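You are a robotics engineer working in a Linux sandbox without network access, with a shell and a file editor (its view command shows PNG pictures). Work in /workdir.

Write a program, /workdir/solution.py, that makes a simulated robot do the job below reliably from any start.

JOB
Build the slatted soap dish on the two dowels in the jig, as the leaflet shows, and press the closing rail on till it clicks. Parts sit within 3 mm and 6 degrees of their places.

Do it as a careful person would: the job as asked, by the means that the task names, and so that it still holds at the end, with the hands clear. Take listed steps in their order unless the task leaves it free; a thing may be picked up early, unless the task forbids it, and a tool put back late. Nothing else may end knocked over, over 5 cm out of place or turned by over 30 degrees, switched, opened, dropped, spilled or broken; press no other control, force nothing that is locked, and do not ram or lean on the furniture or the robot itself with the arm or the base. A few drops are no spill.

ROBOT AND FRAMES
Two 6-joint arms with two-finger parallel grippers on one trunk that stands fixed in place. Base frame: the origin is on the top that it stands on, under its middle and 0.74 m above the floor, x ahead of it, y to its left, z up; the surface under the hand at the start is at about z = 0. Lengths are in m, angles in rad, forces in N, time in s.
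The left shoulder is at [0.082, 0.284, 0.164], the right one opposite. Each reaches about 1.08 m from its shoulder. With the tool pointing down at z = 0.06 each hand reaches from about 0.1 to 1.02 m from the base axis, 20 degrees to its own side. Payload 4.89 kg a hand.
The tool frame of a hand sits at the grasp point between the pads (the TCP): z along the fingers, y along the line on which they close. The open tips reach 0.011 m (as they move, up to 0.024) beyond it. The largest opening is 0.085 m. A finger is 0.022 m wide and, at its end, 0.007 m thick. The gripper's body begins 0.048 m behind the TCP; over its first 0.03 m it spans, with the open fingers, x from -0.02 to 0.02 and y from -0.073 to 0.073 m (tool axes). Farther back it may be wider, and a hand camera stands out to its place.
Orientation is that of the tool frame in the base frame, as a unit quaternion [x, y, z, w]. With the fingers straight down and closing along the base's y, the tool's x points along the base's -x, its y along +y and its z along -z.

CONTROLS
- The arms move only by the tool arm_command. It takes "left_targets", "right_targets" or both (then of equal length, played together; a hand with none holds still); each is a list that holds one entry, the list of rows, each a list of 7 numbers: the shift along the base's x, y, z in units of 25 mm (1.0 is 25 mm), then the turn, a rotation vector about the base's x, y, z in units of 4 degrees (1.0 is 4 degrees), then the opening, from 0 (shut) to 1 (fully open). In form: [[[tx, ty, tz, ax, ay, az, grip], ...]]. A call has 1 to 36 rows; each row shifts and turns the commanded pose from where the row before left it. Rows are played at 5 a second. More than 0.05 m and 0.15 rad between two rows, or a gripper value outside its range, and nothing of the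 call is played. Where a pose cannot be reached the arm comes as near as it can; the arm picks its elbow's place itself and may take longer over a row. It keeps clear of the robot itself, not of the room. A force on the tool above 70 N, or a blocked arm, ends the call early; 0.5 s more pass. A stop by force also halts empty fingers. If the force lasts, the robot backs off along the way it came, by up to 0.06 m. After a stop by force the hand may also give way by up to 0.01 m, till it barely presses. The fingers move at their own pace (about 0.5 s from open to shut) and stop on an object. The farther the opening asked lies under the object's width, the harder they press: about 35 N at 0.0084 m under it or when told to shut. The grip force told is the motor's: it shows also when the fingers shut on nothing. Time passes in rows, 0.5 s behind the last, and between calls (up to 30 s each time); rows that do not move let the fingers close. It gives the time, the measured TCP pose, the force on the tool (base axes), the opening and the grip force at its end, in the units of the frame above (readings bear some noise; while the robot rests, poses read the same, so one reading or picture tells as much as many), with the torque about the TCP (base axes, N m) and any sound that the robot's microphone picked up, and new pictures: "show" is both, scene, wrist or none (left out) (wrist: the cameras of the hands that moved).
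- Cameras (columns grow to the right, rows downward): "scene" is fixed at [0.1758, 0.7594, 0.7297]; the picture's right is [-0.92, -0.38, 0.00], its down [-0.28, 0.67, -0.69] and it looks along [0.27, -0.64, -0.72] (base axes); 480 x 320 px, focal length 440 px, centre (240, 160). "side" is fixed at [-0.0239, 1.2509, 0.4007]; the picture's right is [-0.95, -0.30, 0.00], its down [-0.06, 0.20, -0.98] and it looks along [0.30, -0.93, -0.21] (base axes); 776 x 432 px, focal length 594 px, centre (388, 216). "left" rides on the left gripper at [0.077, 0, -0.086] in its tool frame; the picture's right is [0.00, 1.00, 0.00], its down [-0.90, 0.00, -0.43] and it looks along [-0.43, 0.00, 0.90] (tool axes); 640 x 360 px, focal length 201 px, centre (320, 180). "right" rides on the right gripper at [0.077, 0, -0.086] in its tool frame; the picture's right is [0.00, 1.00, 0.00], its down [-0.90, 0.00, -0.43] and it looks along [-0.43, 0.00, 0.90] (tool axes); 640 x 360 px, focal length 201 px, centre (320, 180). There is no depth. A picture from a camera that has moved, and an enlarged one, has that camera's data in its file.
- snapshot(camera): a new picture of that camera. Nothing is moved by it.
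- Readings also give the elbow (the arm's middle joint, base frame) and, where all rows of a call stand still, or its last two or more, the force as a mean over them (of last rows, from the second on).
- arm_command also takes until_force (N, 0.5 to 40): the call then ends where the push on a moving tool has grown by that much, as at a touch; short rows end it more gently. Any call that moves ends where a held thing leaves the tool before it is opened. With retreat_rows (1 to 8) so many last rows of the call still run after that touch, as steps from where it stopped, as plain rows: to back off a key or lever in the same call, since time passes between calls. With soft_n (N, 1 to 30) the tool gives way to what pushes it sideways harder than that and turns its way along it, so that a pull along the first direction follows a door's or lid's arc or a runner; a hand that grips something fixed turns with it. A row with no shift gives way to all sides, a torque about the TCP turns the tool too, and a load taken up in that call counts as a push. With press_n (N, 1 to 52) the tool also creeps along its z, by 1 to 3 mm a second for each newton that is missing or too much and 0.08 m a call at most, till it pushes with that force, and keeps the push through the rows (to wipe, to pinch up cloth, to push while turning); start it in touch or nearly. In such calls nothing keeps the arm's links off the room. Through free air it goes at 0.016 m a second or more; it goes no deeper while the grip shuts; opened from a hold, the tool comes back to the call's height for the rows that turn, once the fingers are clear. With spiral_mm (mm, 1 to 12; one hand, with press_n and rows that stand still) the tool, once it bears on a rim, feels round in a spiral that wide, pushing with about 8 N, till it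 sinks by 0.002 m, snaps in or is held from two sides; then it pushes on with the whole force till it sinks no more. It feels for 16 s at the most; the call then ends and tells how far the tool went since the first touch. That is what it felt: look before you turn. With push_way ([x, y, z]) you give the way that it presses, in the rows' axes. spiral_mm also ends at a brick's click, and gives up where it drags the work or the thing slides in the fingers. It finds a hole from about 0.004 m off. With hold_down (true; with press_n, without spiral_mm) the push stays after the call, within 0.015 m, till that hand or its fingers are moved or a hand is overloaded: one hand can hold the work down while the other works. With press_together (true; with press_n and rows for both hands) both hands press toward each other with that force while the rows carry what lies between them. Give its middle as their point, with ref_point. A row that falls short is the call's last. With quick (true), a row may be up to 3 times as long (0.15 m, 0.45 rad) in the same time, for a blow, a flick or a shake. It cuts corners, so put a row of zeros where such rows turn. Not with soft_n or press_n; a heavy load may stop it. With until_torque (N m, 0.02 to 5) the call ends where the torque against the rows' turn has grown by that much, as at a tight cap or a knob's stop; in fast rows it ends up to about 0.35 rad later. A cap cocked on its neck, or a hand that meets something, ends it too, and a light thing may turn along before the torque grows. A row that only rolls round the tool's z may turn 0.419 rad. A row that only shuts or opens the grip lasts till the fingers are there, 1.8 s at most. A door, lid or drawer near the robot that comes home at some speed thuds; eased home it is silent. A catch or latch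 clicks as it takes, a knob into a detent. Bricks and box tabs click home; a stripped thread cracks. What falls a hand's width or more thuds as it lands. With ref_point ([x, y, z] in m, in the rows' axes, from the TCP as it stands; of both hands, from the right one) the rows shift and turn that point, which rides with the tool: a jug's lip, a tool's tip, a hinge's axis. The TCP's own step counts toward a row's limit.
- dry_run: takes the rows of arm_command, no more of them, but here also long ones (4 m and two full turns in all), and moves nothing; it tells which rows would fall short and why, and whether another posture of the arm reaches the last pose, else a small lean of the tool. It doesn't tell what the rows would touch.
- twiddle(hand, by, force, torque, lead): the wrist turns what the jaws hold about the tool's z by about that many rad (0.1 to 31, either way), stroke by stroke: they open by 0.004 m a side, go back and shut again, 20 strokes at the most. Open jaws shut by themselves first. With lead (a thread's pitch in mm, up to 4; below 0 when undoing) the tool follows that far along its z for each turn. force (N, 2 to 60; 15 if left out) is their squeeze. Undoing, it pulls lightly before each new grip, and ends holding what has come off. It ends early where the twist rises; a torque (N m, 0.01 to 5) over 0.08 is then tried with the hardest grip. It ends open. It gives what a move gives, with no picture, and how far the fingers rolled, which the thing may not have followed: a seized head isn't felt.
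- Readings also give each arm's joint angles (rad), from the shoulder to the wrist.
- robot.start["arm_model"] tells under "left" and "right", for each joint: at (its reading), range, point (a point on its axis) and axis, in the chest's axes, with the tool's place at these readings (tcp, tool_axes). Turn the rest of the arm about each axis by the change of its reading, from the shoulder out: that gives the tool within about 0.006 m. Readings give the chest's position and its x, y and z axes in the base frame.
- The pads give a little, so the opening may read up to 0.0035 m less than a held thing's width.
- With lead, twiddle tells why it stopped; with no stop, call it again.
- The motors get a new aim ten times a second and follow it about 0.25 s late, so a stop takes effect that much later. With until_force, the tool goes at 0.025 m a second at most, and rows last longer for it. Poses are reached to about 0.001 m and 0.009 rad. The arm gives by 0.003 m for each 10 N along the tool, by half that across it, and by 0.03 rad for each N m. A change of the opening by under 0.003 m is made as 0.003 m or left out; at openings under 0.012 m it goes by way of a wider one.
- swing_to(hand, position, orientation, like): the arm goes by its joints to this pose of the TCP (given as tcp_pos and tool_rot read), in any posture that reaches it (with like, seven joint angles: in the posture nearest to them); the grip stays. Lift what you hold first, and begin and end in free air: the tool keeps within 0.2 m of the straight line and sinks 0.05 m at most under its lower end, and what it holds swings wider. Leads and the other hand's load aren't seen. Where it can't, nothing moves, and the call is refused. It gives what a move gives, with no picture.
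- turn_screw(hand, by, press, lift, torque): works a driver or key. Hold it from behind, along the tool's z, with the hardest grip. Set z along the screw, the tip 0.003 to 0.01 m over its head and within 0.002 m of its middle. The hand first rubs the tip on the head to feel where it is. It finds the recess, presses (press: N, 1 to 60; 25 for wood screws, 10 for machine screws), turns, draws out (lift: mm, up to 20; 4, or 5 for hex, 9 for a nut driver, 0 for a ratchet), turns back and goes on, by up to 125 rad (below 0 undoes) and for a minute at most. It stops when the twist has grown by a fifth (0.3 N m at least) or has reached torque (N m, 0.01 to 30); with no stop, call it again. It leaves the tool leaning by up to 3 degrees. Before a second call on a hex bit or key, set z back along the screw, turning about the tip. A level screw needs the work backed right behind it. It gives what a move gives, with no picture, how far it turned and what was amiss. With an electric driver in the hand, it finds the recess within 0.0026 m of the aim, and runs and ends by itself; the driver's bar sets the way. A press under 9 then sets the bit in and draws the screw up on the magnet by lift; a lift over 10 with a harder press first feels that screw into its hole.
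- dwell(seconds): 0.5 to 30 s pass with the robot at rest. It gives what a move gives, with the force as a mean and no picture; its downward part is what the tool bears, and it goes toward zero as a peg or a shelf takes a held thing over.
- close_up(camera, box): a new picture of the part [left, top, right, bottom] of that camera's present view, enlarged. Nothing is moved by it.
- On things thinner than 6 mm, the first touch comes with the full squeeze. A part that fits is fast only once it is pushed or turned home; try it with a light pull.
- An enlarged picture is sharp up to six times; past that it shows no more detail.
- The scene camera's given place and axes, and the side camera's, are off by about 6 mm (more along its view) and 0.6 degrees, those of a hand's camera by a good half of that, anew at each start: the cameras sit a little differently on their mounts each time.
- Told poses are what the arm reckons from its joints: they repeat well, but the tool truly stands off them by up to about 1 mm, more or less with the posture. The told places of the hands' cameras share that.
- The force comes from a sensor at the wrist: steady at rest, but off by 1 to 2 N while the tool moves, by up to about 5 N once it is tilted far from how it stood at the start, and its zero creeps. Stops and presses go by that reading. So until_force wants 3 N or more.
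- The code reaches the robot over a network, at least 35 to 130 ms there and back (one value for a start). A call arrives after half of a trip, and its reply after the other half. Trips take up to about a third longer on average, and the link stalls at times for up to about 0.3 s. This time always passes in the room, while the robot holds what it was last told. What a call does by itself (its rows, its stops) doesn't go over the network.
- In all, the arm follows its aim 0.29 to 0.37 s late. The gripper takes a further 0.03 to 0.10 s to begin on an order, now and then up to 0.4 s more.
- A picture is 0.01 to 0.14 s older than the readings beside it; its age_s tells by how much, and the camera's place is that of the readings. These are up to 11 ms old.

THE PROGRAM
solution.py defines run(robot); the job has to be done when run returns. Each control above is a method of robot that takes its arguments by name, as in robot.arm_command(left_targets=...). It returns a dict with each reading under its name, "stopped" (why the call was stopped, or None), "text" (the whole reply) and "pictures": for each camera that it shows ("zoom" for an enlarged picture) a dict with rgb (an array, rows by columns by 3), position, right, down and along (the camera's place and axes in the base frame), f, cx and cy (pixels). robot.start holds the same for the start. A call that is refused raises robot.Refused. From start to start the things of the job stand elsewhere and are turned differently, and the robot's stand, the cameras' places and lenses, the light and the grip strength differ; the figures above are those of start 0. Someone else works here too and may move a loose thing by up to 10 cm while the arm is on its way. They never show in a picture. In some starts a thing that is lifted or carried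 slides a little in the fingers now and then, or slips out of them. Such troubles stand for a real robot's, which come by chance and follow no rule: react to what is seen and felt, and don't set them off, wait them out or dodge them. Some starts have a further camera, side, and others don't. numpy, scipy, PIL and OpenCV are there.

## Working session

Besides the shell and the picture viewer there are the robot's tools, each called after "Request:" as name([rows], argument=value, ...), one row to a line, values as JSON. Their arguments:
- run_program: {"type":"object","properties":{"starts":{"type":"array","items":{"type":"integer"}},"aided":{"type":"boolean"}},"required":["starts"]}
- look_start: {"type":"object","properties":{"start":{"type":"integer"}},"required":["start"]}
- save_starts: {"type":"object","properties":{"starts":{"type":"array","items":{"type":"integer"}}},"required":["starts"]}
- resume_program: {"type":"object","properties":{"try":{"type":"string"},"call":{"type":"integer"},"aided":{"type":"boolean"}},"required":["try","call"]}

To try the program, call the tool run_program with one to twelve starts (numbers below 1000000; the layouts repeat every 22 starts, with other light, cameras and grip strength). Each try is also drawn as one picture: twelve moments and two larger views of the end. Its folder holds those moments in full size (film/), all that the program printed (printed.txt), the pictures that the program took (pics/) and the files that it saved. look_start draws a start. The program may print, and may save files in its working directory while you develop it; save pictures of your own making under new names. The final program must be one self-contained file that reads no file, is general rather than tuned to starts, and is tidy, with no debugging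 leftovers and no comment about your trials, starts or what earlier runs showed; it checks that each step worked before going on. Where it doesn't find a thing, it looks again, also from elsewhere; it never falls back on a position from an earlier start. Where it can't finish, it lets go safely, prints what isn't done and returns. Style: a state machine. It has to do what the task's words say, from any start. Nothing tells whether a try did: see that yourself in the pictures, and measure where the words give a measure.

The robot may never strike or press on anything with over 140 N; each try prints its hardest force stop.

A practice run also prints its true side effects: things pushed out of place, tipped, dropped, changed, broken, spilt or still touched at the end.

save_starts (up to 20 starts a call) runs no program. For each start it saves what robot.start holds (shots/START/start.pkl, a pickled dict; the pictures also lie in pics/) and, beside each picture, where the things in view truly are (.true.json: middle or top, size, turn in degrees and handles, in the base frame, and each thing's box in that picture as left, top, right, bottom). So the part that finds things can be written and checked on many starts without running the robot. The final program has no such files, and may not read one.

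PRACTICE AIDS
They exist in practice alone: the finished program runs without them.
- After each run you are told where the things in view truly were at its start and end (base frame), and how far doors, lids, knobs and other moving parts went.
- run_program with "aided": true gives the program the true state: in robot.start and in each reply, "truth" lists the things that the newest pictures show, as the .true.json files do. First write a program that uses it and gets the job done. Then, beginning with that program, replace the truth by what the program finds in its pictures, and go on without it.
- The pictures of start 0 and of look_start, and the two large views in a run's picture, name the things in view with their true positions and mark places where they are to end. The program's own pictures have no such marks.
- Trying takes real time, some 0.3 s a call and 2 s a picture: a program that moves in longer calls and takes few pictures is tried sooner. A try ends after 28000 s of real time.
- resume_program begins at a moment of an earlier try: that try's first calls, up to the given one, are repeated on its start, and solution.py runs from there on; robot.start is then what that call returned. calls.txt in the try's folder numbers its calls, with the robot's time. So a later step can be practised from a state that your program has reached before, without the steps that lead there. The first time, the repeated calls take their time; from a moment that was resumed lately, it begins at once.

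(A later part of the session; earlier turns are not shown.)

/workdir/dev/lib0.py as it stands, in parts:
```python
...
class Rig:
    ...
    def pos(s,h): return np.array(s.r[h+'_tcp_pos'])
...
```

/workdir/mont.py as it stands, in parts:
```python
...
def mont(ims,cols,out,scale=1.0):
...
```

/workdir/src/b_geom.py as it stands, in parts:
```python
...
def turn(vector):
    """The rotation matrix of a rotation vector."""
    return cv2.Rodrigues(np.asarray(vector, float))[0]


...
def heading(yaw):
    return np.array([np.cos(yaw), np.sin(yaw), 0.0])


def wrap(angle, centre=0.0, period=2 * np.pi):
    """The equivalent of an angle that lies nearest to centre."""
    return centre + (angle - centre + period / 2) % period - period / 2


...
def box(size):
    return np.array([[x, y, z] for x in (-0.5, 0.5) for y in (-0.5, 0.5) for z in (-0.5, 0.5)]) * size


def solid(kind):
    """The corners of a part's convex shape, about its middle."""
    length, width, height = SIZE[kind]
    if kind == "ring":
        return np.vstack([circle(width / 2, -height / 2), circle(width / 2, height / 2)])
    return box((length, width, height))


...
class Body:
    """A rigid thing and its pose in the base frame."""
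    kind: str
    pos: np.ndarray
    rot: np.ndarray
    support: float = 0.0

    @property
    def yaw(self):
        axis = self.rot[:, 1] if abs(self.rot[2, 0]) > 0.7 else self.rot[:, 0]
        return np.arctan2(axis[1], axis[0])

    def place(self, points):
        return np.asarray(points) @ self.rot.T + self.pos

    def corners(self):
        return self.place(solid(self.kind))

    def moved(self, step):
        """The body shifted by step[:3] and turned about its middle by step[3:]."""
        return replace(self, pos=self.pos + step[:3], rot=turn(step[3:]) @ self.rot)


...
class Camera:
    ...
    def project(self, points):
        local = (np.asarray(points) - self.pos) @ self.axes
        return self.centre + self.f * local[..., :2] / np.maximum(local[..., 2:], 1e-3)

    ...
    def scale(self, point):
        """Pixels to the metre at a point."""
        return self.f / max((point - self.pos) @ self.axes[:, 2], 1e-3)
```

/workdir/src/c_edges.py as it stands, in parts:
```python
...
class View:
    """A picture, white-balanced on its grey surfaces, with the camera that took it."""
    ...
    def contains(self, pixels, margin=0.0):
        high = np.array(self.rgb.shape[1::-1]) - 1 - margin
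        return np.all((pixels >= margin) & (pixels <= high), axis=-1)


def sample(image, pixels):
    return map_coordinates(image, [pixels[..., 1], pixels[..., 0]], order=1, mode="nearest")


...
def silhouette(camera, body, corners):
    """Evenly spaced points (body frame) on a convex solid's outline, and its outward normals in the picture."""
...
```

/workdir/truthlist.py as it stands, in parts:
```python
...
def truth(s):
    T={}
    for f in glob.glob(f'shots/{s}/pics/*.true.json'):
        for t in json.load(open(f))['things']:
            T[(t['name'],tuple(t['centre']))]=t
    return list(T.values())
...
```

```bash
cd /workdir && cat dev/load.py dev/lib0.py dev/cases.py dev/e6.py dev/t_cal.py truthlist.py mont.py; ls runs/009_start0 runs/009_start0/pics | head -60
```

```text
import pickle,glob,time,sys
sys.path.insert(0,'/workdir')
from mont import mont
for _f in sorted(glob.glob('/workdir/src/[a-y]_*.py')): exec(compile(open(_f).read(),_f,'exec'))
np.set_printoptions(precision=2,suppress=True,linewidth=150)
import numpy as np, pickle
from scipy.spatial.transform import Rotation as Rot
DOWN=np.diag([-1.,1,-1])
def tool(yaw,tilt=0.0):
    # tilt>0 brings the camera over the TCP
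    return Rot.from_euler('z',yaw).as_matrix()@DOWN@Rot.from_euler('y',tilt).as_matrix()
class Rig:
    def __init__(s,robot):
        s.robot=robot; s.r=robot.start; s.grip={'left':1.,'right':1.}; s.log=[]
    def pos(s,h): return np.array(s.r[h+'_tcp_pos'])
    def rot(s,h): return Rot.from_quat(s.r[h+'_tool_rot']).as_matrix()
    def rows(s,h,p,R,g,step=.04,minrows=1):
        d=np.array(p)-s.pos(h); w=Rot.from_matrix(R@s.rot(h).T).as_rotvec()
        n=int(max(minrows,np.ceil(np.linalg.norm(d)/step),np.ceil(np.linalg.norm(w)/.13)))
        return [list(map(float,[*(d/n/.025),*(w/n/np.radians(4)),g]))]*n
    def cmd(s,h,rows,**k):
        s.r=s.robot.arm_command(**{h+'_targets':[rows]},show=k.pop('show','none'),**k)
        if s.r['stopped']: print('STOP',s.r['stopped'])
        return s.r
    def go(s,h,p=None,R=None,g=None,step=.04,hold=0,**k):
        if g is not None: s.grip[h]=g
        p=s.pos(h) if p is None else p; R=s.rot(h) if R is None else R
        rows=s.rows(h,p,R,s.grip[h],step)+[[0,0,0,0,0,0,s.grip[h]]]*hold
        for i in range(0,len(rows),36): s.cmd(h,rows[i:i+36],**k)
        e=np.array(p)-s.pos(h); w=Rot.from_matrix(R@s.rot(h).T).as_rotvec()
        print('t%.1f'%s.r['time'],h,'at',s.pos(h),'err',np.round(e*1e3,1),np.round(np.degrees(w),2),'F',s.r[h+'_force'],'w',s.r[h+'_grip_width'],s.r[h+'_grip_force'])
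    def shot(s,h,box=None,tag=''):
        r=s.robot.snapshot(camera=h) if box is None else s.robot.close_up(camera=h,box=[float(b) for b in box])
        p=list(r['pictures'].values())[0]
        s.log.append(dict(tag=tag,hand=h,box=box,pic=p,read={k:v for k,v in s.r.items() if k not in('pictures','truth','arm_model')}))
        return p
    def save(s): pickle.dump(s.log,open('log.pkl','wb'))
def proj(c,X):
    d=np.asarray(X)-c['position']; z=d@c['along']
    return np.stack([c['cx']+c['f']*(d@c['right'])/z,c['cy']+c['f']*(d@c['down'])/z],-1)
NEAR=[(0.11, 8, 'slat', 0.17, 0.428, -67.0, 0.86), (0.123, 12, 'slat', 0.117, 0.311, -173.0, 0.73), (0.137, 6, 'slat', 0.091, 0.287, -62.0, 0.71), (0.144, 19, 'slat', 0.142, 0.302, -26.0, 0.73), (0.145, 14, 'slat', 0.131, 0.294, 82.0, 0.72), (0.146, 9, 'slat', 0.203, 0.393, 133.0, 0.83), (0.151, 7, 'slat', 0.087, 0.271, 169.0, 0.69), (0.152, 3, 'slat', 0.21, 0.445, -154.0, 0.88), (0.152, 17, 'slat', 0.21, 0.396, 114.0, 0.83), (0.161, 3, 'slat', 0.081, 0.26, -29.0, 0.68), (0.163, 15, 'slat', 0.173, 0.302, -4.0, 0.73), (0.168, 10, 'slat', 0.155, 0.282, 57.0, 0.71), (0.183, 5, 'slat', 0.167, 0.271, 124.0, 0.7), (0.183, 11, 'slat', 0.239, 0.382, -123.0, 0.82), (0.192, 2, 'slat', 0.076, 0.229, 118.0, 0.65), (0.201, 17, 'slat', 0.213, 0.289, -178.0, 0.73), (0.202, 20, 'slat', 0.256, 0.371, -172.0, 0.81), (0.204, 4, 'slat', 0.264, 0.412, 85.0, 0.86), (0.205, 22, 'slat', 0.07, 0.215, -85.0, 0.64), (0.207, 13, 'slat', 0.266, 0.403, 123.0, 0.85), (0.211, 16, 'slat', 0.216, 0.278, 162.0, 0.72), (0.212, 6, 'slat', 0.242, 0.311, -87.0, 0.75), (0.214, 1, 'rail', 0.251, 0.323, -3.0, 0.77), (0.216, 20, 'slat', 0.195, 0.251, 66.0, 0.68), (0.223, 21, 'slat', 0.265, 0.332, -167.0, 0.78), (0.228, 19, 'slat', 0.286, 0.391, 70.0, 0.84), (0.229, 5, 'slat',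 0.253, 0.297, 83.0, 0.74), (0.234, 2, 'slat', 0.256, 0.293, 172.0, 0.74), (0.235, 9, 'slat', 0.23, 0.258, 143.0, 0.7), (0.236, 7, 'slat', 0.223, 0.249, 40.0, 0.69), (0.239, 18, 'slat', 0.18, 0.213, 142.0, 0.64), (0.24, 14, 'slat', 0.241, 0.262, -132.0, 0.71), (0.241, 8, 'slat', 0.299, 0.39, -77.0, 0.84), (0.241, 19, 'slat', 0.236, 0.256, 87.0, 0.7), (0.243, 10, 'slat', 0.303, 0.42, -28.0, 0.87), (0.245, 4, 'slat', 0.108, 0.18, 31.0, 0.6), (0.245, 4, 'slat', 0.236, 0.249, -92.0, 0.69), (0.247, 8, 'ring', 0.139, 0.186, 155.0, 0.61), (0.25, 3, 'slat', 0.308, 0.392, -103.0, 0.85), (0.25, 8, 'ring', 0.222, 0.229, 157.0, 0.67), (0.251, 13, 'slat', 0.056, 0.169, 142.0, 0.59), (0.252, 20, 'slat', 0.029, 0.17, 79.0, 0.59), (0.258, 5, 'slat', 0.002, 0.169, -64.0, 0.59), (0.259, 12, 'slat', 0.307, 0.343, -87.0, 0.8), (0.261, 22, 'slat', 0.301, 0.321, -80.0, 0.78), (0.262, 6, 'ring', 0.209, 0.204, 59.0, 0.64), (0.269, 6, 'rail', 0.009, 0.156, -155.0, 0.58), (0.269, 22, 'slat', 0.204, 0.193, -124.0, 0.63)]
MAST=[(0.072, 4, 'ring', 0.043, 0.058, 3.0, 0.48), (0.093, 3, 'ring', 0.009, 0.093, -136.0, 0.52), (0.106, 4, 'ring', 0.091, 0.054, -92.0, 0.48), (0.117, 5, 'ring', 0.102, 0.058, -33.0, 0.48), (0.123, 8, 'ring', 0.075, 0.097, 84.0, 0.52), (0.125, 2, 'ring', 0.123, 0.02, 81.0, 0.44), (0.126, 20, 'ring', 0.049, -0.116, 108.0, 0.3), (0.134, 20, 'rail', 0.134, 0.007, 154.0, 0.43), (0.138, 4, 'ring', 0.133, 0.035, 20.0, 0.46), (0.139, 2, 'ring', 0.137, -0.025, 52.0, 0.4), (0.144, 5, 'ring', 0.051, -0.135, -134.0, 0.29), (0.144, 10, 'ring', 0.13, 0.063, -7.0, 0.49), (0.151, 9, 'slat', 0.119, 0.093, -63.0, 0.52), (0.151, 12, 'slat', 0.139, 0.058, -170.0, 0.48), (0.156, 4, 'ring', 0.118, -0.102, 83.0, 0.32), (0.156, 6, 'rail', 0.009, 0.156, -155.0, 0.58), (0.161, 10, 'ring', 0.141, -0.078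, -116.0, 0.35), (0.161, 22, 'ring', 0.155, 0.043, 119.0, 0.47), (0.165, 5, 'ring', 0.144, -0.081, 86.0, 0.35), (0.165, 15, 'slat', 0.123, 0.11, 180.0, 0.53), (0.169, 5, 'slat', 0.002, 0.169, -64.0, 0.59), (0.171, 21, 'ring', 0.162, -0.054, 36.0, 0.38), (0.172, 1, 'ring', 0.161, 0.06, 127.0, 0.49), (0.172, 20, 'slat', 0.029, 0.17, 79.0, 0.59), (0.175, 4, 'ring', 0.174, -0.014, -179.0, 0.42), (0.178, 13, 'slat', 0.056, 0.169, 142.0, 0.59), (0.18, 6, 'ring', 0.17, -0.059, -135.0, 0.38), (0.227, 9, 'ring', 0.106, -0.201, -89.0, 0.22)]
import io,sys,re
MOUNT=np.array([.077,0,-.086])
def box_of(c,pts,margin=8):
    uv=proj(c,pts); lo=uv.min(0)-margin; hi=uv.max(0)+margin
    w=max((hi[0]-lo[0])/2,(hi[1]-lo[1])/2*16/9,320/6); hh=w*9/16; u,v=(lo+hi)/2
    u=np.clip(u,w,640-w); v=np.clip(v,hh,360-hh)
    return [u-w,v-hh,u+w,v+hh]
def cam(g,h):
    R=g.rot(h); p=g.pos(h)
    return dict(position=p+R@MOUNT,right=R@[0,1,0],down=R@[-.903,0,-.429],along=R@[-.429,0,.903],f=200.9,cx=320,cy=180)
def run(robot):
    g=Rig(robot); h='left'
    out=open('out.txt','w'); so=sys.stdout; sys.stdout=out
    T={}
    def note():
        for t in robot.snapshot(camera=h)['truth']: T[(t['name'],tuple(t['centre']))]=t
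    g.go('right',[*g.pos('right')[:2],0.38]); g.go('right',[0.35,-0.7,0.38],tool(-.8))
    g.go(h,[*g.pos(h)[:2],0.36])
    g.go(h,[0.45,0.25,0.36],tool(0))
    g.go(h,[0.40,0.12,0.33],tool(0,-.05),hold=1)
    g.shot(h,[0,20,320,200],'survey'); g.shot(h,[320,20,640,200],'survey')
    g.go(h,[0.335,0.12,0.31],tool(0,.443),hold=1); note()
    g.shot(h,[0,10,320,190],'survey'); g.shot(h,[320,10,640,190],'survey')
    J=[t for t in T.values() if t['name']=='dowelled rail']
    if J:
        c=np.array(J[0]['centre']); psi=np.radians(J[0]['yaw']%180-180); u=np.array([np.cos(psi),np.sin(psi),0]); c[2]=.02
        pts=np.array([c+s*.062*u for s in(-1,1)]+[c+s*.044*u+[0,0,.093] for s in(-1,1)])
        for dy,tilt,ang in ((90,30,-5),(90,-15,38),(90,0,20),(180,0,8),(45,10,10),(-60,0,12),(0,25,-12),(0,0,8)):
            R=tool(psi+np.radians(dy),np.radians(tilt)); fw=Rot.from_euler('z',psi+np.radians(dy)).apply([1,0,0])
            C=c+[0,0,.04]+.2*(np.cos(np.radians(ang))*np.array([0,0,1])-np.sin(np.radians(ang))*fw)
            p=C-R@MOUNT; p[2]=max(p[2],.15)
            g.go(h,p,R,hold=1); g.shot(h,box_of(cam(g,h),pts),'jig')
    g.log.append(dict(tag='truth',things=list(T.values())))
    g.save()
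    if robot.start['left_tcp_pos']==[0.5645, 0.3662, 0.3486]:
        g.go(h,[0.4,0.3,0.2],tool(0))
        def dry(steps,o=.5):
            p,R=g.pos(h),g.rot(h); rows=[]
            for q,yaw,tilt in steps:
                Q=tool(yaw,tilt); w=Rot.from_matrix(Q@R.T).as_rotvec()
                rows.append([*map(float,(q-p)/.025),*map(float,w/np.radians(4)),o]); p,R=q,Q
            t=robot.dry_run(left_targets=[rows])['text']
            if t.startswith('every'): return 'ok'
            m=re.search(r'short: row ([\d, ]+) \(row \d: (.*?); short by ([\d.]+)',t)
            return (m.group(1).replace(', ','')+m.group(2)[-4:].strip()) if m else t
        for r,s,n,x,y,yaw,r2 in NEAR[:30]+[(0,4,'ring',.043,.058,a,0) for a in (30,50,70)]:
            B=np.array([.06,.42,0]) if n!='ring' else np.zeros(3)
            P=np.array([x,y,0]); u=np.array([np.cos(np.radians(yaw)),np.sin(np.radians(yaw)),0]); u*=np.sign(u@(P-B))
            ya=np.arctan2(u[1],u[0]); res=[]
            for off in (0,.04) if n!='ring' else (0,):
              for tilt in (15,25,35,45):
                tl=np.radians(tilt); R=tool(ya,tl)
                G=P+off*u+[0,0,.002]-R@[-.011,0,.024]
                H=G-.06*R[:,2]; rad=(H-B)*[1,1,0]; 
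                gate=B+rad/np.linalg.norm(rad)*max(np.linalg.norm(rad),.3)+[0,0,.16]
                res.append(dry([(gate,ya/2,tl),(gate,ya,tl),(H,ya,tl),(G,ya,tl)]))
              res.append('|')
            print('>',s,r,int(np.degrees(np.arccos(u@(P-B)/np.linalg.norm(P-B)))),int(np.degrees(ya)),*res)
    sys.stdout=so; out.close()
import pickle,glob,time
exec(''.join(open(f).read() for f in sorted(glob.glob('src/[a-c]_*.py'))))
np.set_printoptions(precision=2,suppress=True,linewidth=150)
from scipy.optimize import least_squares
for s in (0,1,2,3,7,8,9,10,11):
    L=pickle.load(open(f'runs/009_start{s}/log.pkl','rb'))
    J=[t for t in L[-1]['things'] if t['name']=='dowelled rail'][0]
    views=[View(l['pic'],np.zeros(6)) for l in L if l['tag']=='jig']
    j0=Body('jig',np.array([*J['centre'][:2],BASE_TOP]),turn([0,0,-np.pi/2]))
    t=time.time(); mount,jig=calibrate(views,j0); t=time.time()-t
    for v in views: v.camera=v.told.corrected(mount)
    print(s,'%.1fs'%t,'mount',mount[:3]*1e3,np.degrees(mount[3:]),'jig',(jig.pos-j0.pos)*1e3,np.degrees(turn_between(jig.rot,j0.rot)),'sup %.2f'%jig.support)
    E=[trace_jig(v,jig,.001) for v in views]
    r=[e.misfit(v.camera,jig)[e.clear]*1e3 for v,e in zip(views,E)]
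    print('   mad',np.array([np.median(np.abs(x)) for x in r]),'tips',end=' ')
    for v in views:
        b=fit(jig,[v],lambda a,b,c:trace_jig(a,b,c,.06),ANY_WAY[[0,1]],(.001,.0007)); print(((b.pos-jig.pos)*1e3)[:2],end='')
    # shape check
    P=np.vstack([e.points[e.clear] for e in E]); R=np.concatenate(r)
    dz=P[:,2]
    print('\n   bias rail %.2f shaft %.2f rim %.2f tip %.2f'%(np.median(R[dz<1e-4]),np.median(R[(dz>.01)&(dz<.085)]),np.median(R[(dz>.088)&(dz<.0885)]),np.median(R[dz>.0901])))
import json,glob,collections,numpy as np
def truth(s):
    T={}
    for f in glob.glob(f'shots/{s}/pics/*.true.json'):
        for t in json.load(open(f))['things']:
            T[(t['name'],tuple(t['centre']))]=t
    return list(T.values())
if __name__=='__main__':
    allp=collections.defaultdict(list)
    for s in range(24):
        T=truth(s)
        c=collections.Counter(t['name'] for t in T)
        print(s,dict(c))
        for t in T: allp[t['name']].append(t['centre']+t['size']+[t['yaw'],t['tilt']])
    for k,v in allp.items():
        v=np.array(v); print(k,len(v),v.min(0),v.max(0))
import sys,cv2,numpy as np
def mont(ims,cols,out,scale=1.0):
    h=max(i.shape[0] for i in ims);w=max(i.shape[1] for i in ims)
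    rows=(len(ims)+cols-1)//cols
    W=np.zeros((h*rows,w*cols,3),np.uint8)
    for k,i in enumerate(ims):
        if i.ndim==2: i=np.dstack([i]*3)
        W[(k//cols)*h:(k//cols)*h+i.shape[0],(k%cols)*w:(k%cols)*w+i.shape[1]]=i
    if scale!=1: W=cv2.resize(W,None,fx=scale,fy=scale,interpolation=cv2.INTER_AREA)
    cv2.imwrite(out,W)
if __name__=='__main__':
    ims=[]
    for f in sys.argv[4:]:
        i=cv2.imread(f); cv2.putText(i,f.split('/')[-1][:-4],(3,14),0,.5,(0,255,255)); ims.append(i)
    mont(ims,int(sys.argv[2]),sys.argv[1],float(sys.argv[3]))
runs/009_start0:
calls.txt
film
film.png
log.pkl
out.txt
pics
printed.txt
solution.py

runs/009_start0/pics:
000_left.json
000_left.png
000_right.json
000_right.png
000_scene.json
000_scene.png
000_side.json
000_side.png
007_zoom.json
007_zoom.png
008_zoom.json
008_zoom.png
011_left.json
011_left.png
012_zoom.json
012_zoom.png
013_zoom.json
013_zoom.png
015_zoom.json
015_zoom.png
017_zoom.json
017_zoom.png
020_zoom.json
020_zoom.png
022_zoom.json
022_zoom.png
025_zoom.json
025_zoom.png
027_zoom.json
027_zoom.png
030_zoom.json
030_zoom.png
032_zoom.json
032_zoom.png
```

View /workdir/start0/pics/000_scene.png

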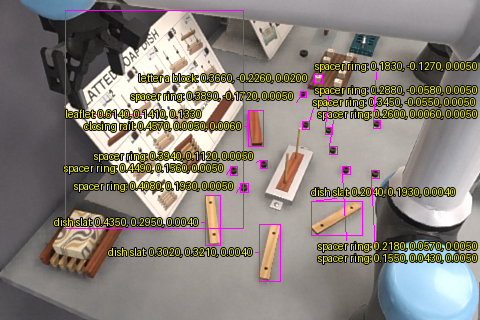

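```bash
cd /workdir && python3 mont.py pics/m.png 2 1 runs/009_start0/pics/007_zoom.png runs/009_start0/pics/008_zoom.png runs/009_start0/pics/012_zoom.png runs/009_start0/pics/013_zoom.png; cat runs/009_start0/calls.txt | head -40; cat dev/t_col.py
```

```text
1 1.6 s arm_command
2 5.9 s arm_command
3 6.8 s arm_command
4 8.5 s arm_command
5 10.3 s arm_command
6 10.4 s close_up
7 10.6 s close_up
8 12.3 s arm_command
9 12.4 s snapshot
10 12.6 s close_up
11 12.7 s close_up
12 14.7 s arm_command
13 14.8 s close_up
14 17.1 s arm_command
15 17.3 s close_up
16 18.9 s arm_command
17 19.0 s close_up
18 22.5 s arm_command
19 22.7 s close_up
20 27.4 s arm_command
21 27.6 s close_up
22 31.5 s arm_command
23 31.6 s close_up
24 34.4 s arm_command
25 34.5 s close_up
26 36.3 s arm_command
27 36.4 s close_up
28 39.8 s arm_command
29 39.9 s dry_run
30 40.0 s dry_run
31 40.2 s dry_run
32 40.3 s dry_run
33 40.5 s dry_run
34 40.6 s dry_run
35 40.7 s dry_run
36 40.9 s dry_run
37 41.0 s dry_run
38 41.1 s dry_run
39 41.3 s dry_run
40 41.4 s dry_run
exec(open('dev/load.py').read())
from truthlist import truth
import collections
S=collections.defaultdict(list)
for s in range(12):
    L=pickle.load(open(f'runs/009_start{s}/log.pkl','rb'))
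    T=truth(s if s else 22)
    for l in L:
        if l['tag']!='survey': continue
        v=View(l['pic'],np.zeros(6))
        for t in T:
            k=t['name'].split()[-1]
            if k not in SIZE: continue
            b=Body(k,np.array(t['centre']),turn([0,0,np.radians(t['yaw'])]))
            px=v.camera.project(b.corners())
            if not v.contains(px,10).all(): continue
            b=fit(b,[v],trace_part,ON_TABLE,(.01,.006,.003,.002))
            px=v.camera.project(b.corners())
            g=np.stack(np.meshgrid(np.arange(640),np.arange(360)),-1).astype(float)
            m=covered(g,px,-1.); o=covered(g,px,7)&~covered(g,px,4)
            if m.sum()<5: continue
            S[k].append([b.support,np.median(v.warmth[m]),np.median(v.yellowness[m]),np.median(v.rgb[m][:,2])/np.median(v.rgb[o][:,2]),np.percentile(v.rgb[m][:,2],90)/np.median(v.rgb[o][:,2]),np.median(v.rgb[m][:,0]),np.median(v.warmth[o]),np.median(v.rgb[o][:,2])])
print('support warmth yellow blue/bg blue90/bg red bgwarm bgblue')
for k,a in S.items():
    a=np.array(a); print(k,len(a)); print(np.percentile(a,[0,3,50,97,100],axis=0))
```

View /workdir/pics/m.png

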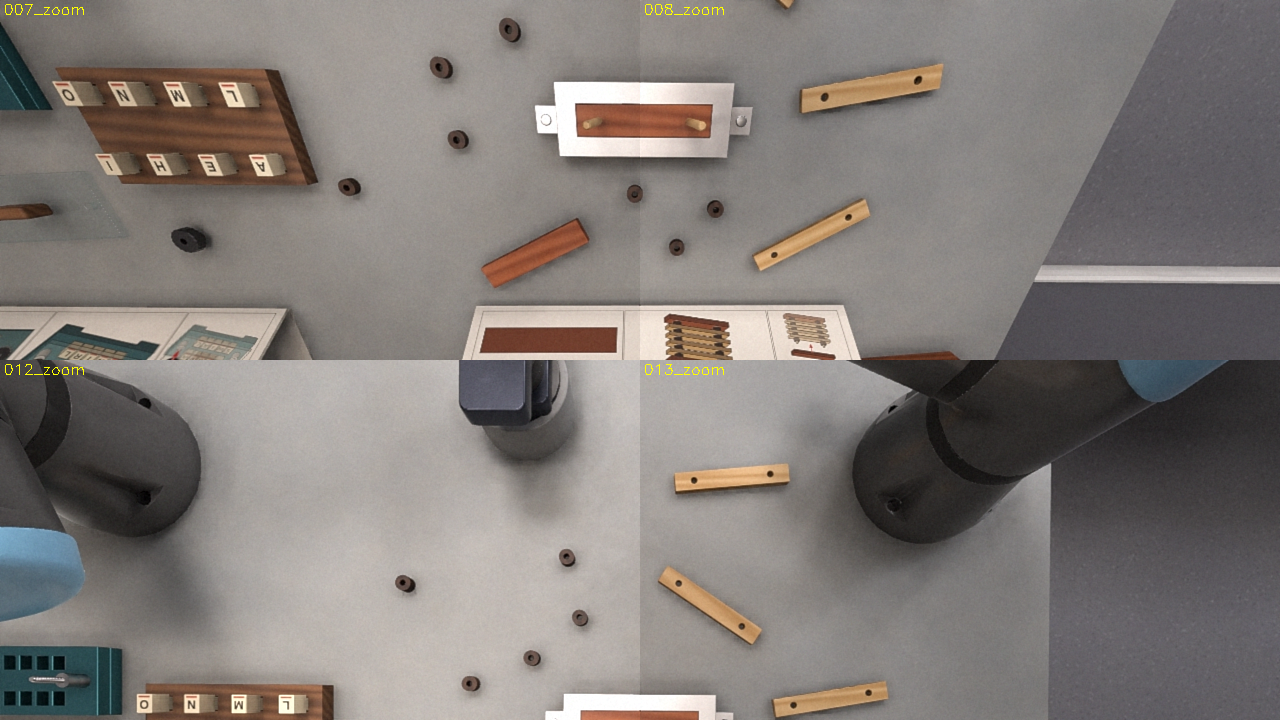

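```bash
cd /workdir && cat > mk.sh <<'EOF'
#!/bin/sh
# ./mk.sh -> final program;  ./mk.sh dev -> with logging hooks
cd /workdir
cat src/[a-y]_*.py > solution.py
for h in "$@"; do cat dev/hook_$h.py >> solution.py; done
python3 -m py_compile solution.py && wc -l solution.py
EOF
chmod +x mk.sh
cat > dev/t_tab.py <<'EOF'
exec(open('dev/load.py').read())
ims=[]
for s in range(12):
    L=pickle.load(open(f'runs/009_start{s}/log.pkl','rb'))
    for k,l in enumerate([l for l in L if l['tag']=='survey']):
        v=View(l['pic'],np.zeros(6))
        level=np.log(cv2.GaussianBlur(v.rgb.mean(2),(0,0),1.0)+0.1)
        slope=np.hypot(*np.gradient(level))
        w=cv2.GaussianBlur(v.warmth,(0,0),1.0)
        sm=((slope<0.02)&(np.abs(w)<0.035)).astype(np.uint8)
        sm=cv2.morphologyEx(sm,cv2.MORPH_OPEN,np.ones((3,3)))
        n,lab,st,_=cv2.connectedComponentsWithStats(sm,connectivity=4)
        br=np.bincount(lab.ravel(),v.rgb[...,1].ravel())/np.maximum(st[:,4],1)
        ok=(br>.6)&(br<1.4); ok[0]=False
        ok&=st[:,4]>0.2*st[ok,4].max()
        m=ok[lab]
        if k==0: print(s,np.percentile(slope[m],[50,90,99])*100)
        im=l['pic']['rgb'][...,::-1].copy(); im[m]=im[m]*[.5,1,.5]
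        if k==(s%4) or k==((s+1)%4): ims.append(im)
mont(ims,4,'pics/m.png',.6)
EOF
python3 dev/t_tab.py
```

```text
0 [0.4  1.02 1.79]
1 [0.33 0.91 1.76]
2 [0.22 0.8  1.76]
3 [0.21 0.72 1.74]
4 [0.41 0.95 1.78]
5 [0.45 1.02 1.77]
6 [0.27 0.82 1.77]
7 [0.49 1.07 1.78]
8 [0.25 0.91 1.78]
9 [0.21 0.83 1.76]
10 [0.35 0.92 1.74]
11 [0.24 0.81 1.72]
```

View /workdir/pics/m.png

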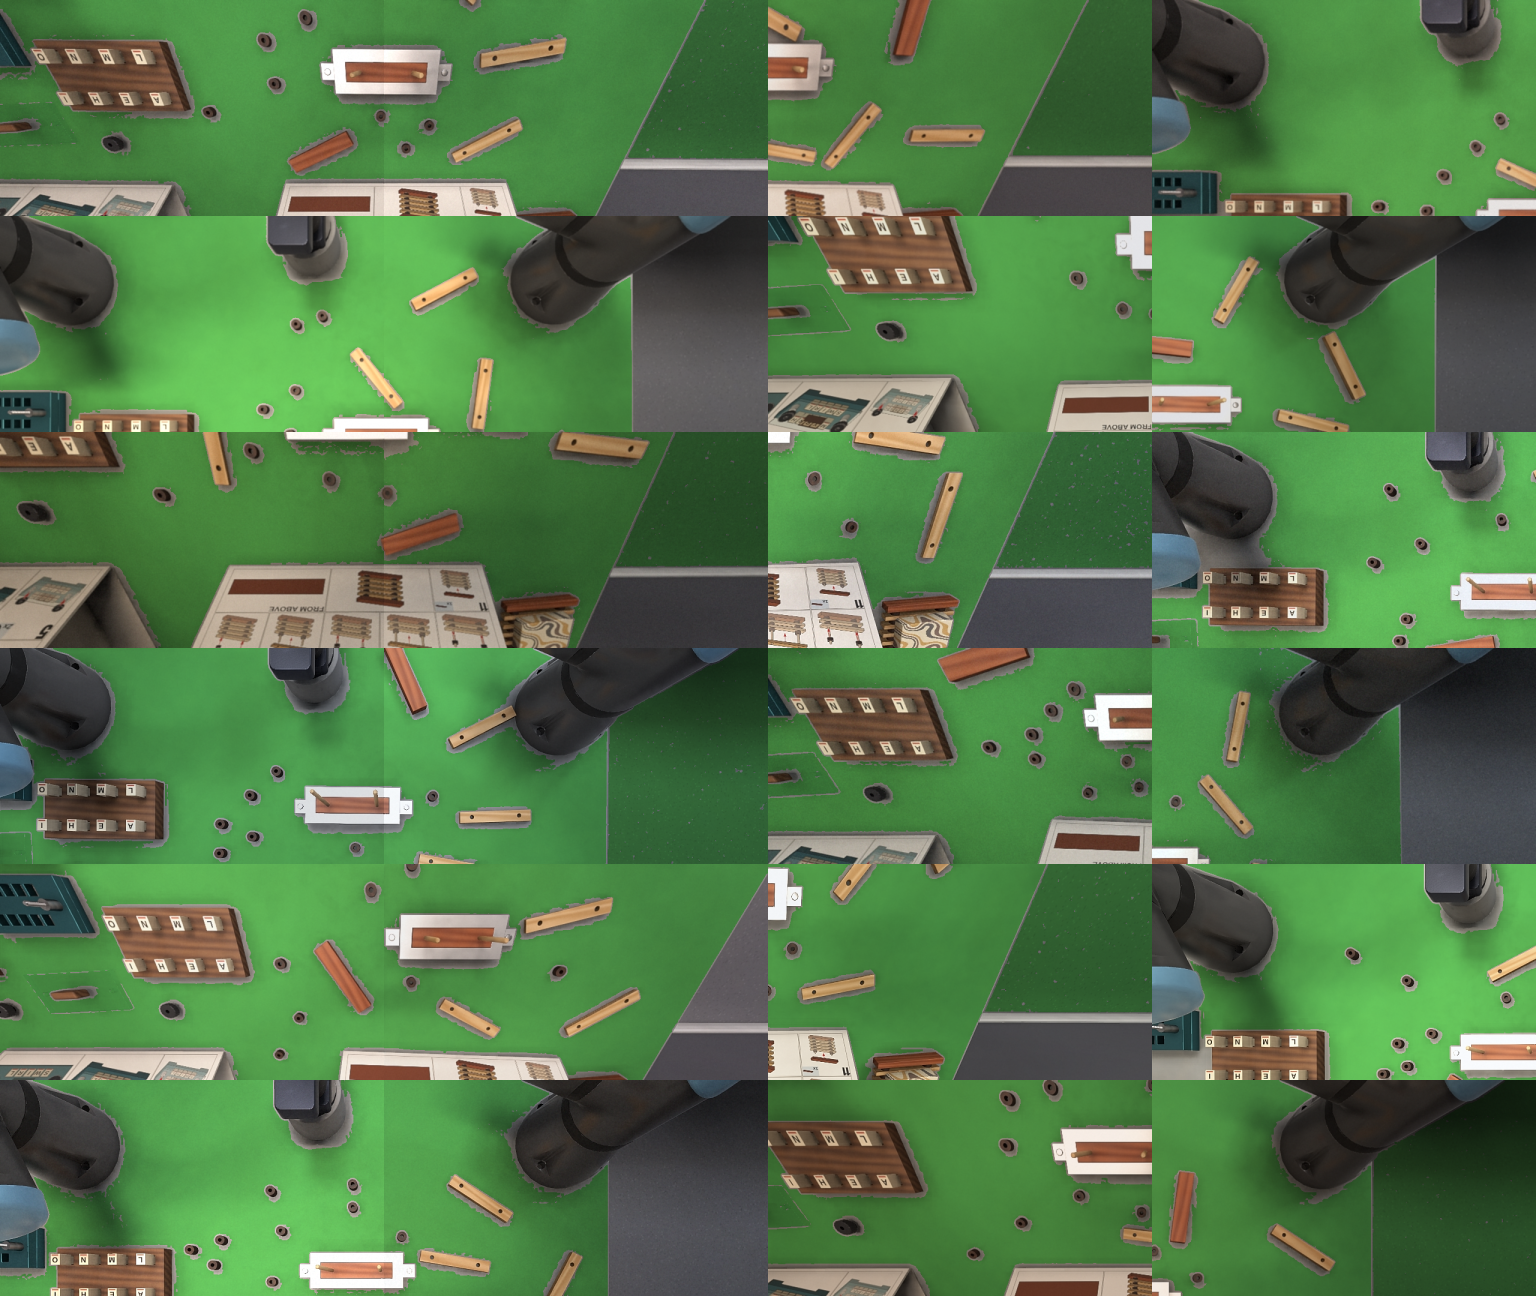

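```bash
cd /workdir && cat > src/d_find.py <<'EOF'


# ---------------------------------------------------------------- finding things on the table

CELL = 0.002
GRID = np.stack(np.meshgrid(np.arange(-0.25, 0.9, CELL), np.arange(-0.55, 0.8, CELL)), -1)
FLAT = np.eye(3)
ON_EDGE = turn([np.pi / 2, 0, 0])


def cells(points):
    """The grid's column and row under each point."""
    return np.round((np.asarray(points)[..., :2] - GRID[0, 0]) / CELL).astype(np.int32)


def disc(radius):
    return cv2.getStructuringElement(cv2.MORPH_ELLIPSE, (2 * round(radius / CELL) + 1,) * 2)


def from_above(view, z, *images):
    """Lays images of a view onto the grid, as if all in them were at height z; unseen cells are 0."""
    pixels = view.camera.project(np.dstack([GRID, np.full(GRID.shape[:2], z)])).astype(np.float32)
    return [cv2.remap(image.astype(np.float32), pixels, None, cv2.INTER_LINEAR) for image in images]


def bare_table(view):
    """The pixels of the wide, smooth, grey areas of a picture."""
    level = np.log(cv2.GaussianBlur(view.rgb.mean(2), (0, 0), 1.0) + 0.1)
    smooth = (np.hypot(*np.gradient(level)) < 0.02) & (np.abs(cv2.GaussianBlur(view.warmth, (0, 0), 1.0)) < 0.035)
    smooth = cv2.morphologyEx(smooth.astype(np.uint8), cv2.MORPH_OPEN, np.ones((3, 3)))
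    _, labels, stats, _ = cv2.connectedComponentsWithStats(smooth, connectivity=4)
    areas = stats[:, cv2.CC_STAT_AREA]
    brightness = np.bincount(labels.ravel(), view.rgb[..., 1].ravel()) / np.maximum(areas, 1)
    areas = np.where((np.abs(brightness - 1) < 0.4) & (np.arange(len(areas)) > 0), areas, 0)
    return cv2.dilate((areas > 0.2 * areas.max())[labels].astype(np.uint8), np.ones((5, 5))) > 0


def wood(view, kind):
    """The pixels that have the colour of a slat or of a rail."""
    if kind == "slat":
        return (view.warmth > 0.09) & (view.yellowness > 0.42)
    return (view.warmth > 0.16) & (view.yellowness < 0.42)


def resting(kind, xy, yaw, lie=FLAT):
    """A part that lies on the table."""
    rot = turn(yaw * UP) @ lie
    return Body(kind, np.array([*xy[:2], -(solid(kind) @ rot[2]).min()]), rot)


def ring_seeds(view):
    """The small, dark brown spots of a picture."""
    blue, warmth, seen = from_above(view, 0.005, view.rgb[..., 2], view.warmth, np.ones(view.warmth.shape))
    core = disc(0.006) / disc(0.006).sum()
    around = disc(0.018) - np.pad(disc(0.014), 2)
    behind = cv2.filter2D(blue, -1, around) / np.maximum(cv2.filter2D(seen, -1, around), 1e-3)
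    shade = cv2.filter2D(blue, -1, core) / np.maximum(behind, 1e-3)
    warmth = cv2.filter2D(warmth, -1, core)
    shade[(cv2.erode(seen, disc(0.010)) < 1) | (warmth < 0.03) | (warmth > 0.18)] = 1.0
    return [(xy, 0.0) for xy in GRID[(shade < 0.7) & (shade == cv2.erode(shade, disc(0.010)))]]


def bar_seeds(view, kind, z):
    """The places and headings at which a bar covers most of a patch of its colour."""
    length, width = SIZE[kind][:2]
    area = length * width / CELL ** 2
    mask = (from_above(view, z, wood(view, kind))[0] > 0.5).astype(np.uint8)
    _, labels, stats, _ = cv2.connectedComponentsWithStats(mask)
    seeds = []
    for label in np.flatnonzero(np.abs(stats[:, cv2.CC_STAT_AREA] / area - 2.0) < 1.7):
        points = GRID[labels == label]
        while len(points) > 0.3 * area:
            options = []
            for yaw in np.linspace(0, np.pi, 60, endpoint=False):
                local = points @ turn(yaw * UP)[:2, :2]
                across = np.linspace(local[:, 1].min(), local[:, 1].max(), 40)
                weights = np.exp(-2 * ((local[:, 1] - across[:, None]) / width) ** 2).sum(1)
                options.append((weights.max(), yaw, np.abs(local[:, 1] - across[weights.argmax()]) < 0.8 * width))
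            _, yaw, taken = max(options, key=lambda option: option[0])
            if 0.7 * length < np.ptp(points[taken] @ heading(yaw)[:2]) < 1.35 * length:
                seeds.append((points[taken].mean(0), yaw))
            points = points[~taken]
    return seeds


def has_colour(view, part):
    """Whether the picture shows the part's colour within its outline."""
    inside = view.camera.project(part.place(np.vstack([0.6 * solid(part.kind), 0.3 * solid(part.kind)])))
    if part.kind == "ring":
        return 0.035 < np.median(sample(view.warmth, inside)) < 0.19 and np.median(sample(view.rgb[..., 2], inside)) < 0.9
    return sample(wood(view, part.kind).astype(np.float32), inside).mean() > 0.45


def identify(view, kind, xy, yaw):
    """Fits a part that lies about here, flat or else tipped over; None if the picture shows none."""
    tipped = [yaw + k * np.pi / 4 for k in range(4)] if kind == "ring" else [yaw]
    guesses = [resting(kind, xy, yaw)] + [resting(kind, xy, way, ON_EDGE) for way in tipped]
    best = None
    for guess in guesses:
        part = fit(guess, [view], trace_part, ON_TABLE, (0.007, 0.004, 0.002, 0.001))
        if best is None or part.support > best.support + 0.1 * best.is_flat:
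            best = part
        if best.support > 0.85:
            break
    return best if best.support > 0.5 and has_colour(view, best) else None


def table_around(view, table, body, corners, gap):
    """The share of bare table at some distance round a solid's outline."""
    points, normals = silhouette(view.camera, body, corners)
    pixels = view.camera.project(body.place(points)) + normals * gap * view.camera.scale(body.pos)
    pixels = pixels[view.contains(pixels)]
    return sample(table.astype(np.float32), pixels).mean() if len(pixels) else 0.0


def find_parts(view, table, kinds):
    """The loose parts that a picture shows whole."""
    parts = []
    for kind in kinds:
        for xy, yaw in ring_seeds(view) if kind == "ring" else bar_seeds(view, kind, SIZE[kind][2] / 2):
            if table_around(view, table, resting(kind, xy, yaw), solid(kind), 0.010) < 0.35:
                continue
            part = identify(view, kind, xy, yaw)
            if part and view.contains(view.camera.project(part.corners()), 1).all():
                parts.append(part)
    return parts


def find_jigs(view, table):
    """The rails that a picture shows sunk in a jig, with two dowels standing in them."""
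    jigs = []
    for xy, yaw in bar_seeds(view, "rail", BASE_TOP):
        jig = Body("jig", np.array([*xy, BASE_TOP]), turn(wrap(yaw, -np.pi / 2, np.pi) * UP))
        if table_around(view, table, jig, box((*SIZE["rail"][:2], 0.001)), 0.008) < 0.35:
            jigs.append(fit(jig, [view], trace_jig, ON_TABLE, (0.008, 0.004, 0.002)))
    return [jig for jig in jigs if jig.support > 0.5]


def distinct(parts):
    """Of sightings of the same part, the best one."""
    kept = []
    for part in sorted(parts, key=lambda p: -p.support):
        if all(other.kind != part.kind or np.linalg.norm(other.pos - part.pos) > 0.014 for other in kept):
            kept.append(part)
    return kept
EOF
python3 - <<'EOF'
import re
s=open('/workdir/src/b_geom.py').read()
s=s.replace('''    def place(self, points):''','''    @property
    def is_flat(self):
        return abs(self.rot[2, 2]) > 0.95

    def place(self, points):''')
open('/workdir/src/b_geom.py','w').write(s)
EOF
cat > dev/t_find.py <<'EOF'
exec(open('dev/load.py').read())
from truthlist import truth
for s in range(12):
    L=pickle.load(open(f'runs/009_start{s}/log.pkl','rb'))
    T=[t for t in truth(s if s else 22) if t['name'].split()[-1] in SIZE and 'dowel' not in t['name']]
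    t0=time.time(); P=[];J=[]
    for l in L:
        if l['tag']!='survey': continue
        v=View(l['pic'],np.zeros(6)); tb=bare_table(v)
        P+=find_parts(v,tb,SIZE); J+=find_jigs(v,tb)
    P=distinct(P); t0=time.time()-t0
    miss=[];used=set();err=[]
    for t in T:
        k=t['name'].split()[-1]
        d=[np.linalg.norm(p.pos[:2]-t['centre'][:2]) if p.kind==k else 9 for p in P]; i=int(np.argmin(d))
        if d[i]<.015: used.add(i); err.append(d[i])
        else: miss.append((k,t['centre'][:2]))
    print(s,'%.1fs'%t0,len(T),'err %.1f'%(max(err)*1e3),'minsup %.2f'%min(P[i].support for i in used),'miss',miss,'extra',[(p.kind,p.pos,round(p.support,2)) for i,p in enumerate(P) if i not in used],'tipped',[(p.kind,round(p.support,2)) for p in P if not p.is_flat],'jig',[(round(j.support,2)) for j in J])
EOF
python3 dev/t_find.py
```

```text
0 4.9s 15 err 9.5 minsup 0.54 miss [('ring', [0.394, 0.112])] extra [('ring', array([ 0.3 , -0.37,  0.01]), 0.83), ('ring', array([ 0.3 , -0.28,  0.01]), 0.7), ('ring', array([ 0.29, -0.32,  0.01]), 0.69), ('ring', array([ 0.3 , -0.23,  0.01]), 0.67), ('ring', array([ 0.3 , -0.2 ,  0.01]), 0.62), ('ring', array([ 0.38, -0.2 ,  0.01]), 0.52)] tipped [('ring', 0.85), ('ring', 0.83), ('ring', 0.79), ('ring', 0.7), ('ring', 0.69), ('ring', 0.67), ('ring', 0.62), ('ring', 0.52)] jig []
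1 4.8s 15 err 5.5 minsup 0.59 miss [('slat', [0.458, 0.147]), ('slat', [0.261, 0.111])] extra [('ring', array([ 0.29, -0.3 ,  0.01]), 0.68), ('ring', array([ 0.29, -0.25,  0.01]), 0.62)] tipped [('ring', 0.92), ('ring', 0.88), ('ring', 0.88), ('ring', 0.88), ('ring', 0.86), ('ring', 0.68), ('ring', 0.62)] jig []
2 4.1s 15 err 5.6 minsup 0.83 miss [('slat', [0.229, 0.112])] extra [('ring', array([ 0.3 , -0.39,  0.01]), 0.81), ('ring', array([ 0.3 , -0.34,  0.01]), 0.69), ('ring', array([ 0.39, -0.39,  0.01]), 0.63), ('ring', array([ 0.3 , -0.24,  0.01]), 0.56), ('ring', array([ 0.3 , -0.3 ,  0.01]), 0.56), ('ring', array([ 0.3 , -0.22,  0.01]), 0.52)] tipped [('ring', 0.96), ('ring', 0.92), ('ring', 0.88), ('ring', 0.83), ('ring', 0.83), ('ring', 0.83), ('ring', 0.81), ('ring', 0.69), ('ring', 0.63), ('ring', 0.56), ('ring', 0.56), ('ring', 0.52)] jig []
3 4.8s 15 err 2.8 minsup 0.75 miss [('ring', [0.369, 0.125]), ('rail', [0.177, 0.124])] extra [('rail', array([0.54, 0.49, 0.01]), 0.88), ('ring', array([ 0.33, -0.29,  0.01]), 0.62), ('ring', array([0.26, 0.47, 0.01]), 0.54), ('ring', array([ 0.33, -0.16,  0.01]), 0.52)] tipped [('ring', 0.92), ('ring', 0.89), ('rail', 0.88), ('ring', 0.62), ('ring', 0.54), ('ring', 0.52)] jig [0.99, 1.0]
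4 4.9s 15 err 12.1 minsup 0.57 miss [('ring', [0.319, 0.122]), ('rail', [0.377, 0.173])] extra [('rail', array([0.5 , 0.41, 0.01]), 0.67), ('ring', array([ 0.28, -0.3 ,  0.01]), 0.6), ('ring', array([ 0.2 , -0.37,  0.01]), 0.57), ('ring', array([ 0.2 , -0.42,  0.01]), 0.55), ('ring', array([ 0.2 , -0.28,  0.01]), 0.52)] tipped [('ring', 0.92), ('ring', 0.92), ('ring', 0.92), ('ring', 0.88), ('ring', 0.83), ('ring', 0.6), ('ring', 0.57), ('ring', 0.55), ('ring', 0.52)] jig [0.9]
5 4.7s 15 err 3.3 minsup 0.77 miss [('slat', [0.002, 0.169])] extra [('rail', array([0.5 , 0.39, 0.01]), 0.82), ('ring', array([ 0.2 , -0.26,  0.01]), 0.67), ('ring', array([ 0.19, -0.28,  0.01]), 0.56)] tipped [('rail', 0.82), ('ring', 0.67), ('ring', 0.56)] jig [0.91]
6 4.0s 15 err 9.3 minsup 0.51 miss [('rail', [0.009, 0.156])] extra [('rail', array([0.49, 0.39, 0.01]), 0.86), ('ring', array([ 0.28, -0.45,  0.01]), 0.69), ('ring', array([ 0.19, -0.27,  0.01]), 0.64), ('ring', array([ 0.28, -0.41,  0.01]), 0.61), ('ring', array([ 0.28, -0.36,  0.01]), 0.56), ('ring', array([ 0.28, -0.31,  0.01]), 0.54)] tipped [('rail', 0.86), ('ring', 0.69), ('ring', 0.64), ('ring', 0.61), ('ring', 0.56), ('ring', 0.54)] jig [0.91]
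7 4.9s 15 err 3.7 minsup 0.54 miss [] extra [('ring', array([ 0.3 , -0.23,  0.01]), 0.55), ('ring', array([ 0.3 , -0.21,  0.01]), 0.54), ('ring', array([ 0.39, -0.33,  0.01]), 0.54), ('ring', array([ 0.3 , -0.28,  0.01]), 0.52)] tipped [('ring', 0.89), ('ring', 0.83), ('ring', 0.55), ('ring', 0.54), ('ring', 0.54), ('ring', 0.52)] jig []
8 5.0s 15 err 10.3 minsup 0.50 miss [] extra [('ring', array([ 0.3 , -0.28,  0.01]), 0.84), ('ring', array([ 0.3 , -0.11,  0.01]), 0.67), ('ring', array([ 0.3 , -0.13,  0.01]), 0.58), ('ring', array([ 0.39, -0.28,  0.01]), 0.56), ('ring', array([ 0.3 , -0.22,  0.01]), 0.54), ('ring', array([ 0.3 , -0.18,  0.01]), 0.54)] tipped [('ring', 0.92), ('slat', 0.88), ('ring', 0.88), ('ring', 0.88), ('ring', 0.84), ('ring', 0.83), ('ring', 0.81), ('ring', 0.67), ('ring', 0.58), ('ring', 0.56), ('ring', 0.54), ('ring', 0.54)] jig [0.55, 0.9]
9 4.2s 15 err 3.6 minsup 0.58 miss [('slat', [0.119, 0.093]), ('ring', [0.412, 0.12])] extra [('rail', array([0.54, 0.39, 0.01]), 0.82), ('ring', array([ 0.24, -0.26,  0.01]), 0.71), ('ring', array([ 0.33, -0.4 ,  0.01]), 0.65), ('ring', array([ 0.33, -0.35,  0.01]), 0.62), ('ring', array([ 0.33, -0.28,  0.01]), 0.55), ('ring', array([ 0.24, -0.37,  0.01]), 0.54)] tipped [('rail', 0.82), ('ring', 0.71), ('ring', 0.65), ('ring', 0.62), ('ring', 0.55), ('ring', 0.54)] jig [0.99, 0.98]
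10 4.6s 15 err 6.8 minsup 0.95 miss [] extra [('rail', array([0.55, 0.4 , 0.01]), 0.91), ('ring', array([ 0.25, -0.38,  0.01]), 0.67), ('ring', array([ 0.25, -0.25,  0.01]), 0.67), ('ring', array([ 0.34, -0.35,  0.01]), 0.66), ('ring', array([ 0.34, -0.29,  0.01]), 0.65), ('ring', array([ 0.25, -0.28,  0.01]), 0.52)] tipped [('rail', 0.91), ('ring', 0.67), ('ring', 0.67), ('ring', 0.66), ('ring', 0.65), ('ring', 0.52)] jig [0.99, 1.0]
11 3.9s 15 err 4.8 minsup 0.80 miss [('ring', [0.244, 0.123]), ('slat', [0.464, 0.129])] extra [('ring', array([ 0.3 , -0.34,  0.01]), 0.69), ('ring', array([ 0.3 , -0.38,  0.01]), 0.67), ('ring', array([ 0.3 , -0.26,  0.01]), 0.67)] tipped [('ring', 0.69), ('ring', 0.67), ('ring', 0.67)] jig [0.95]
```

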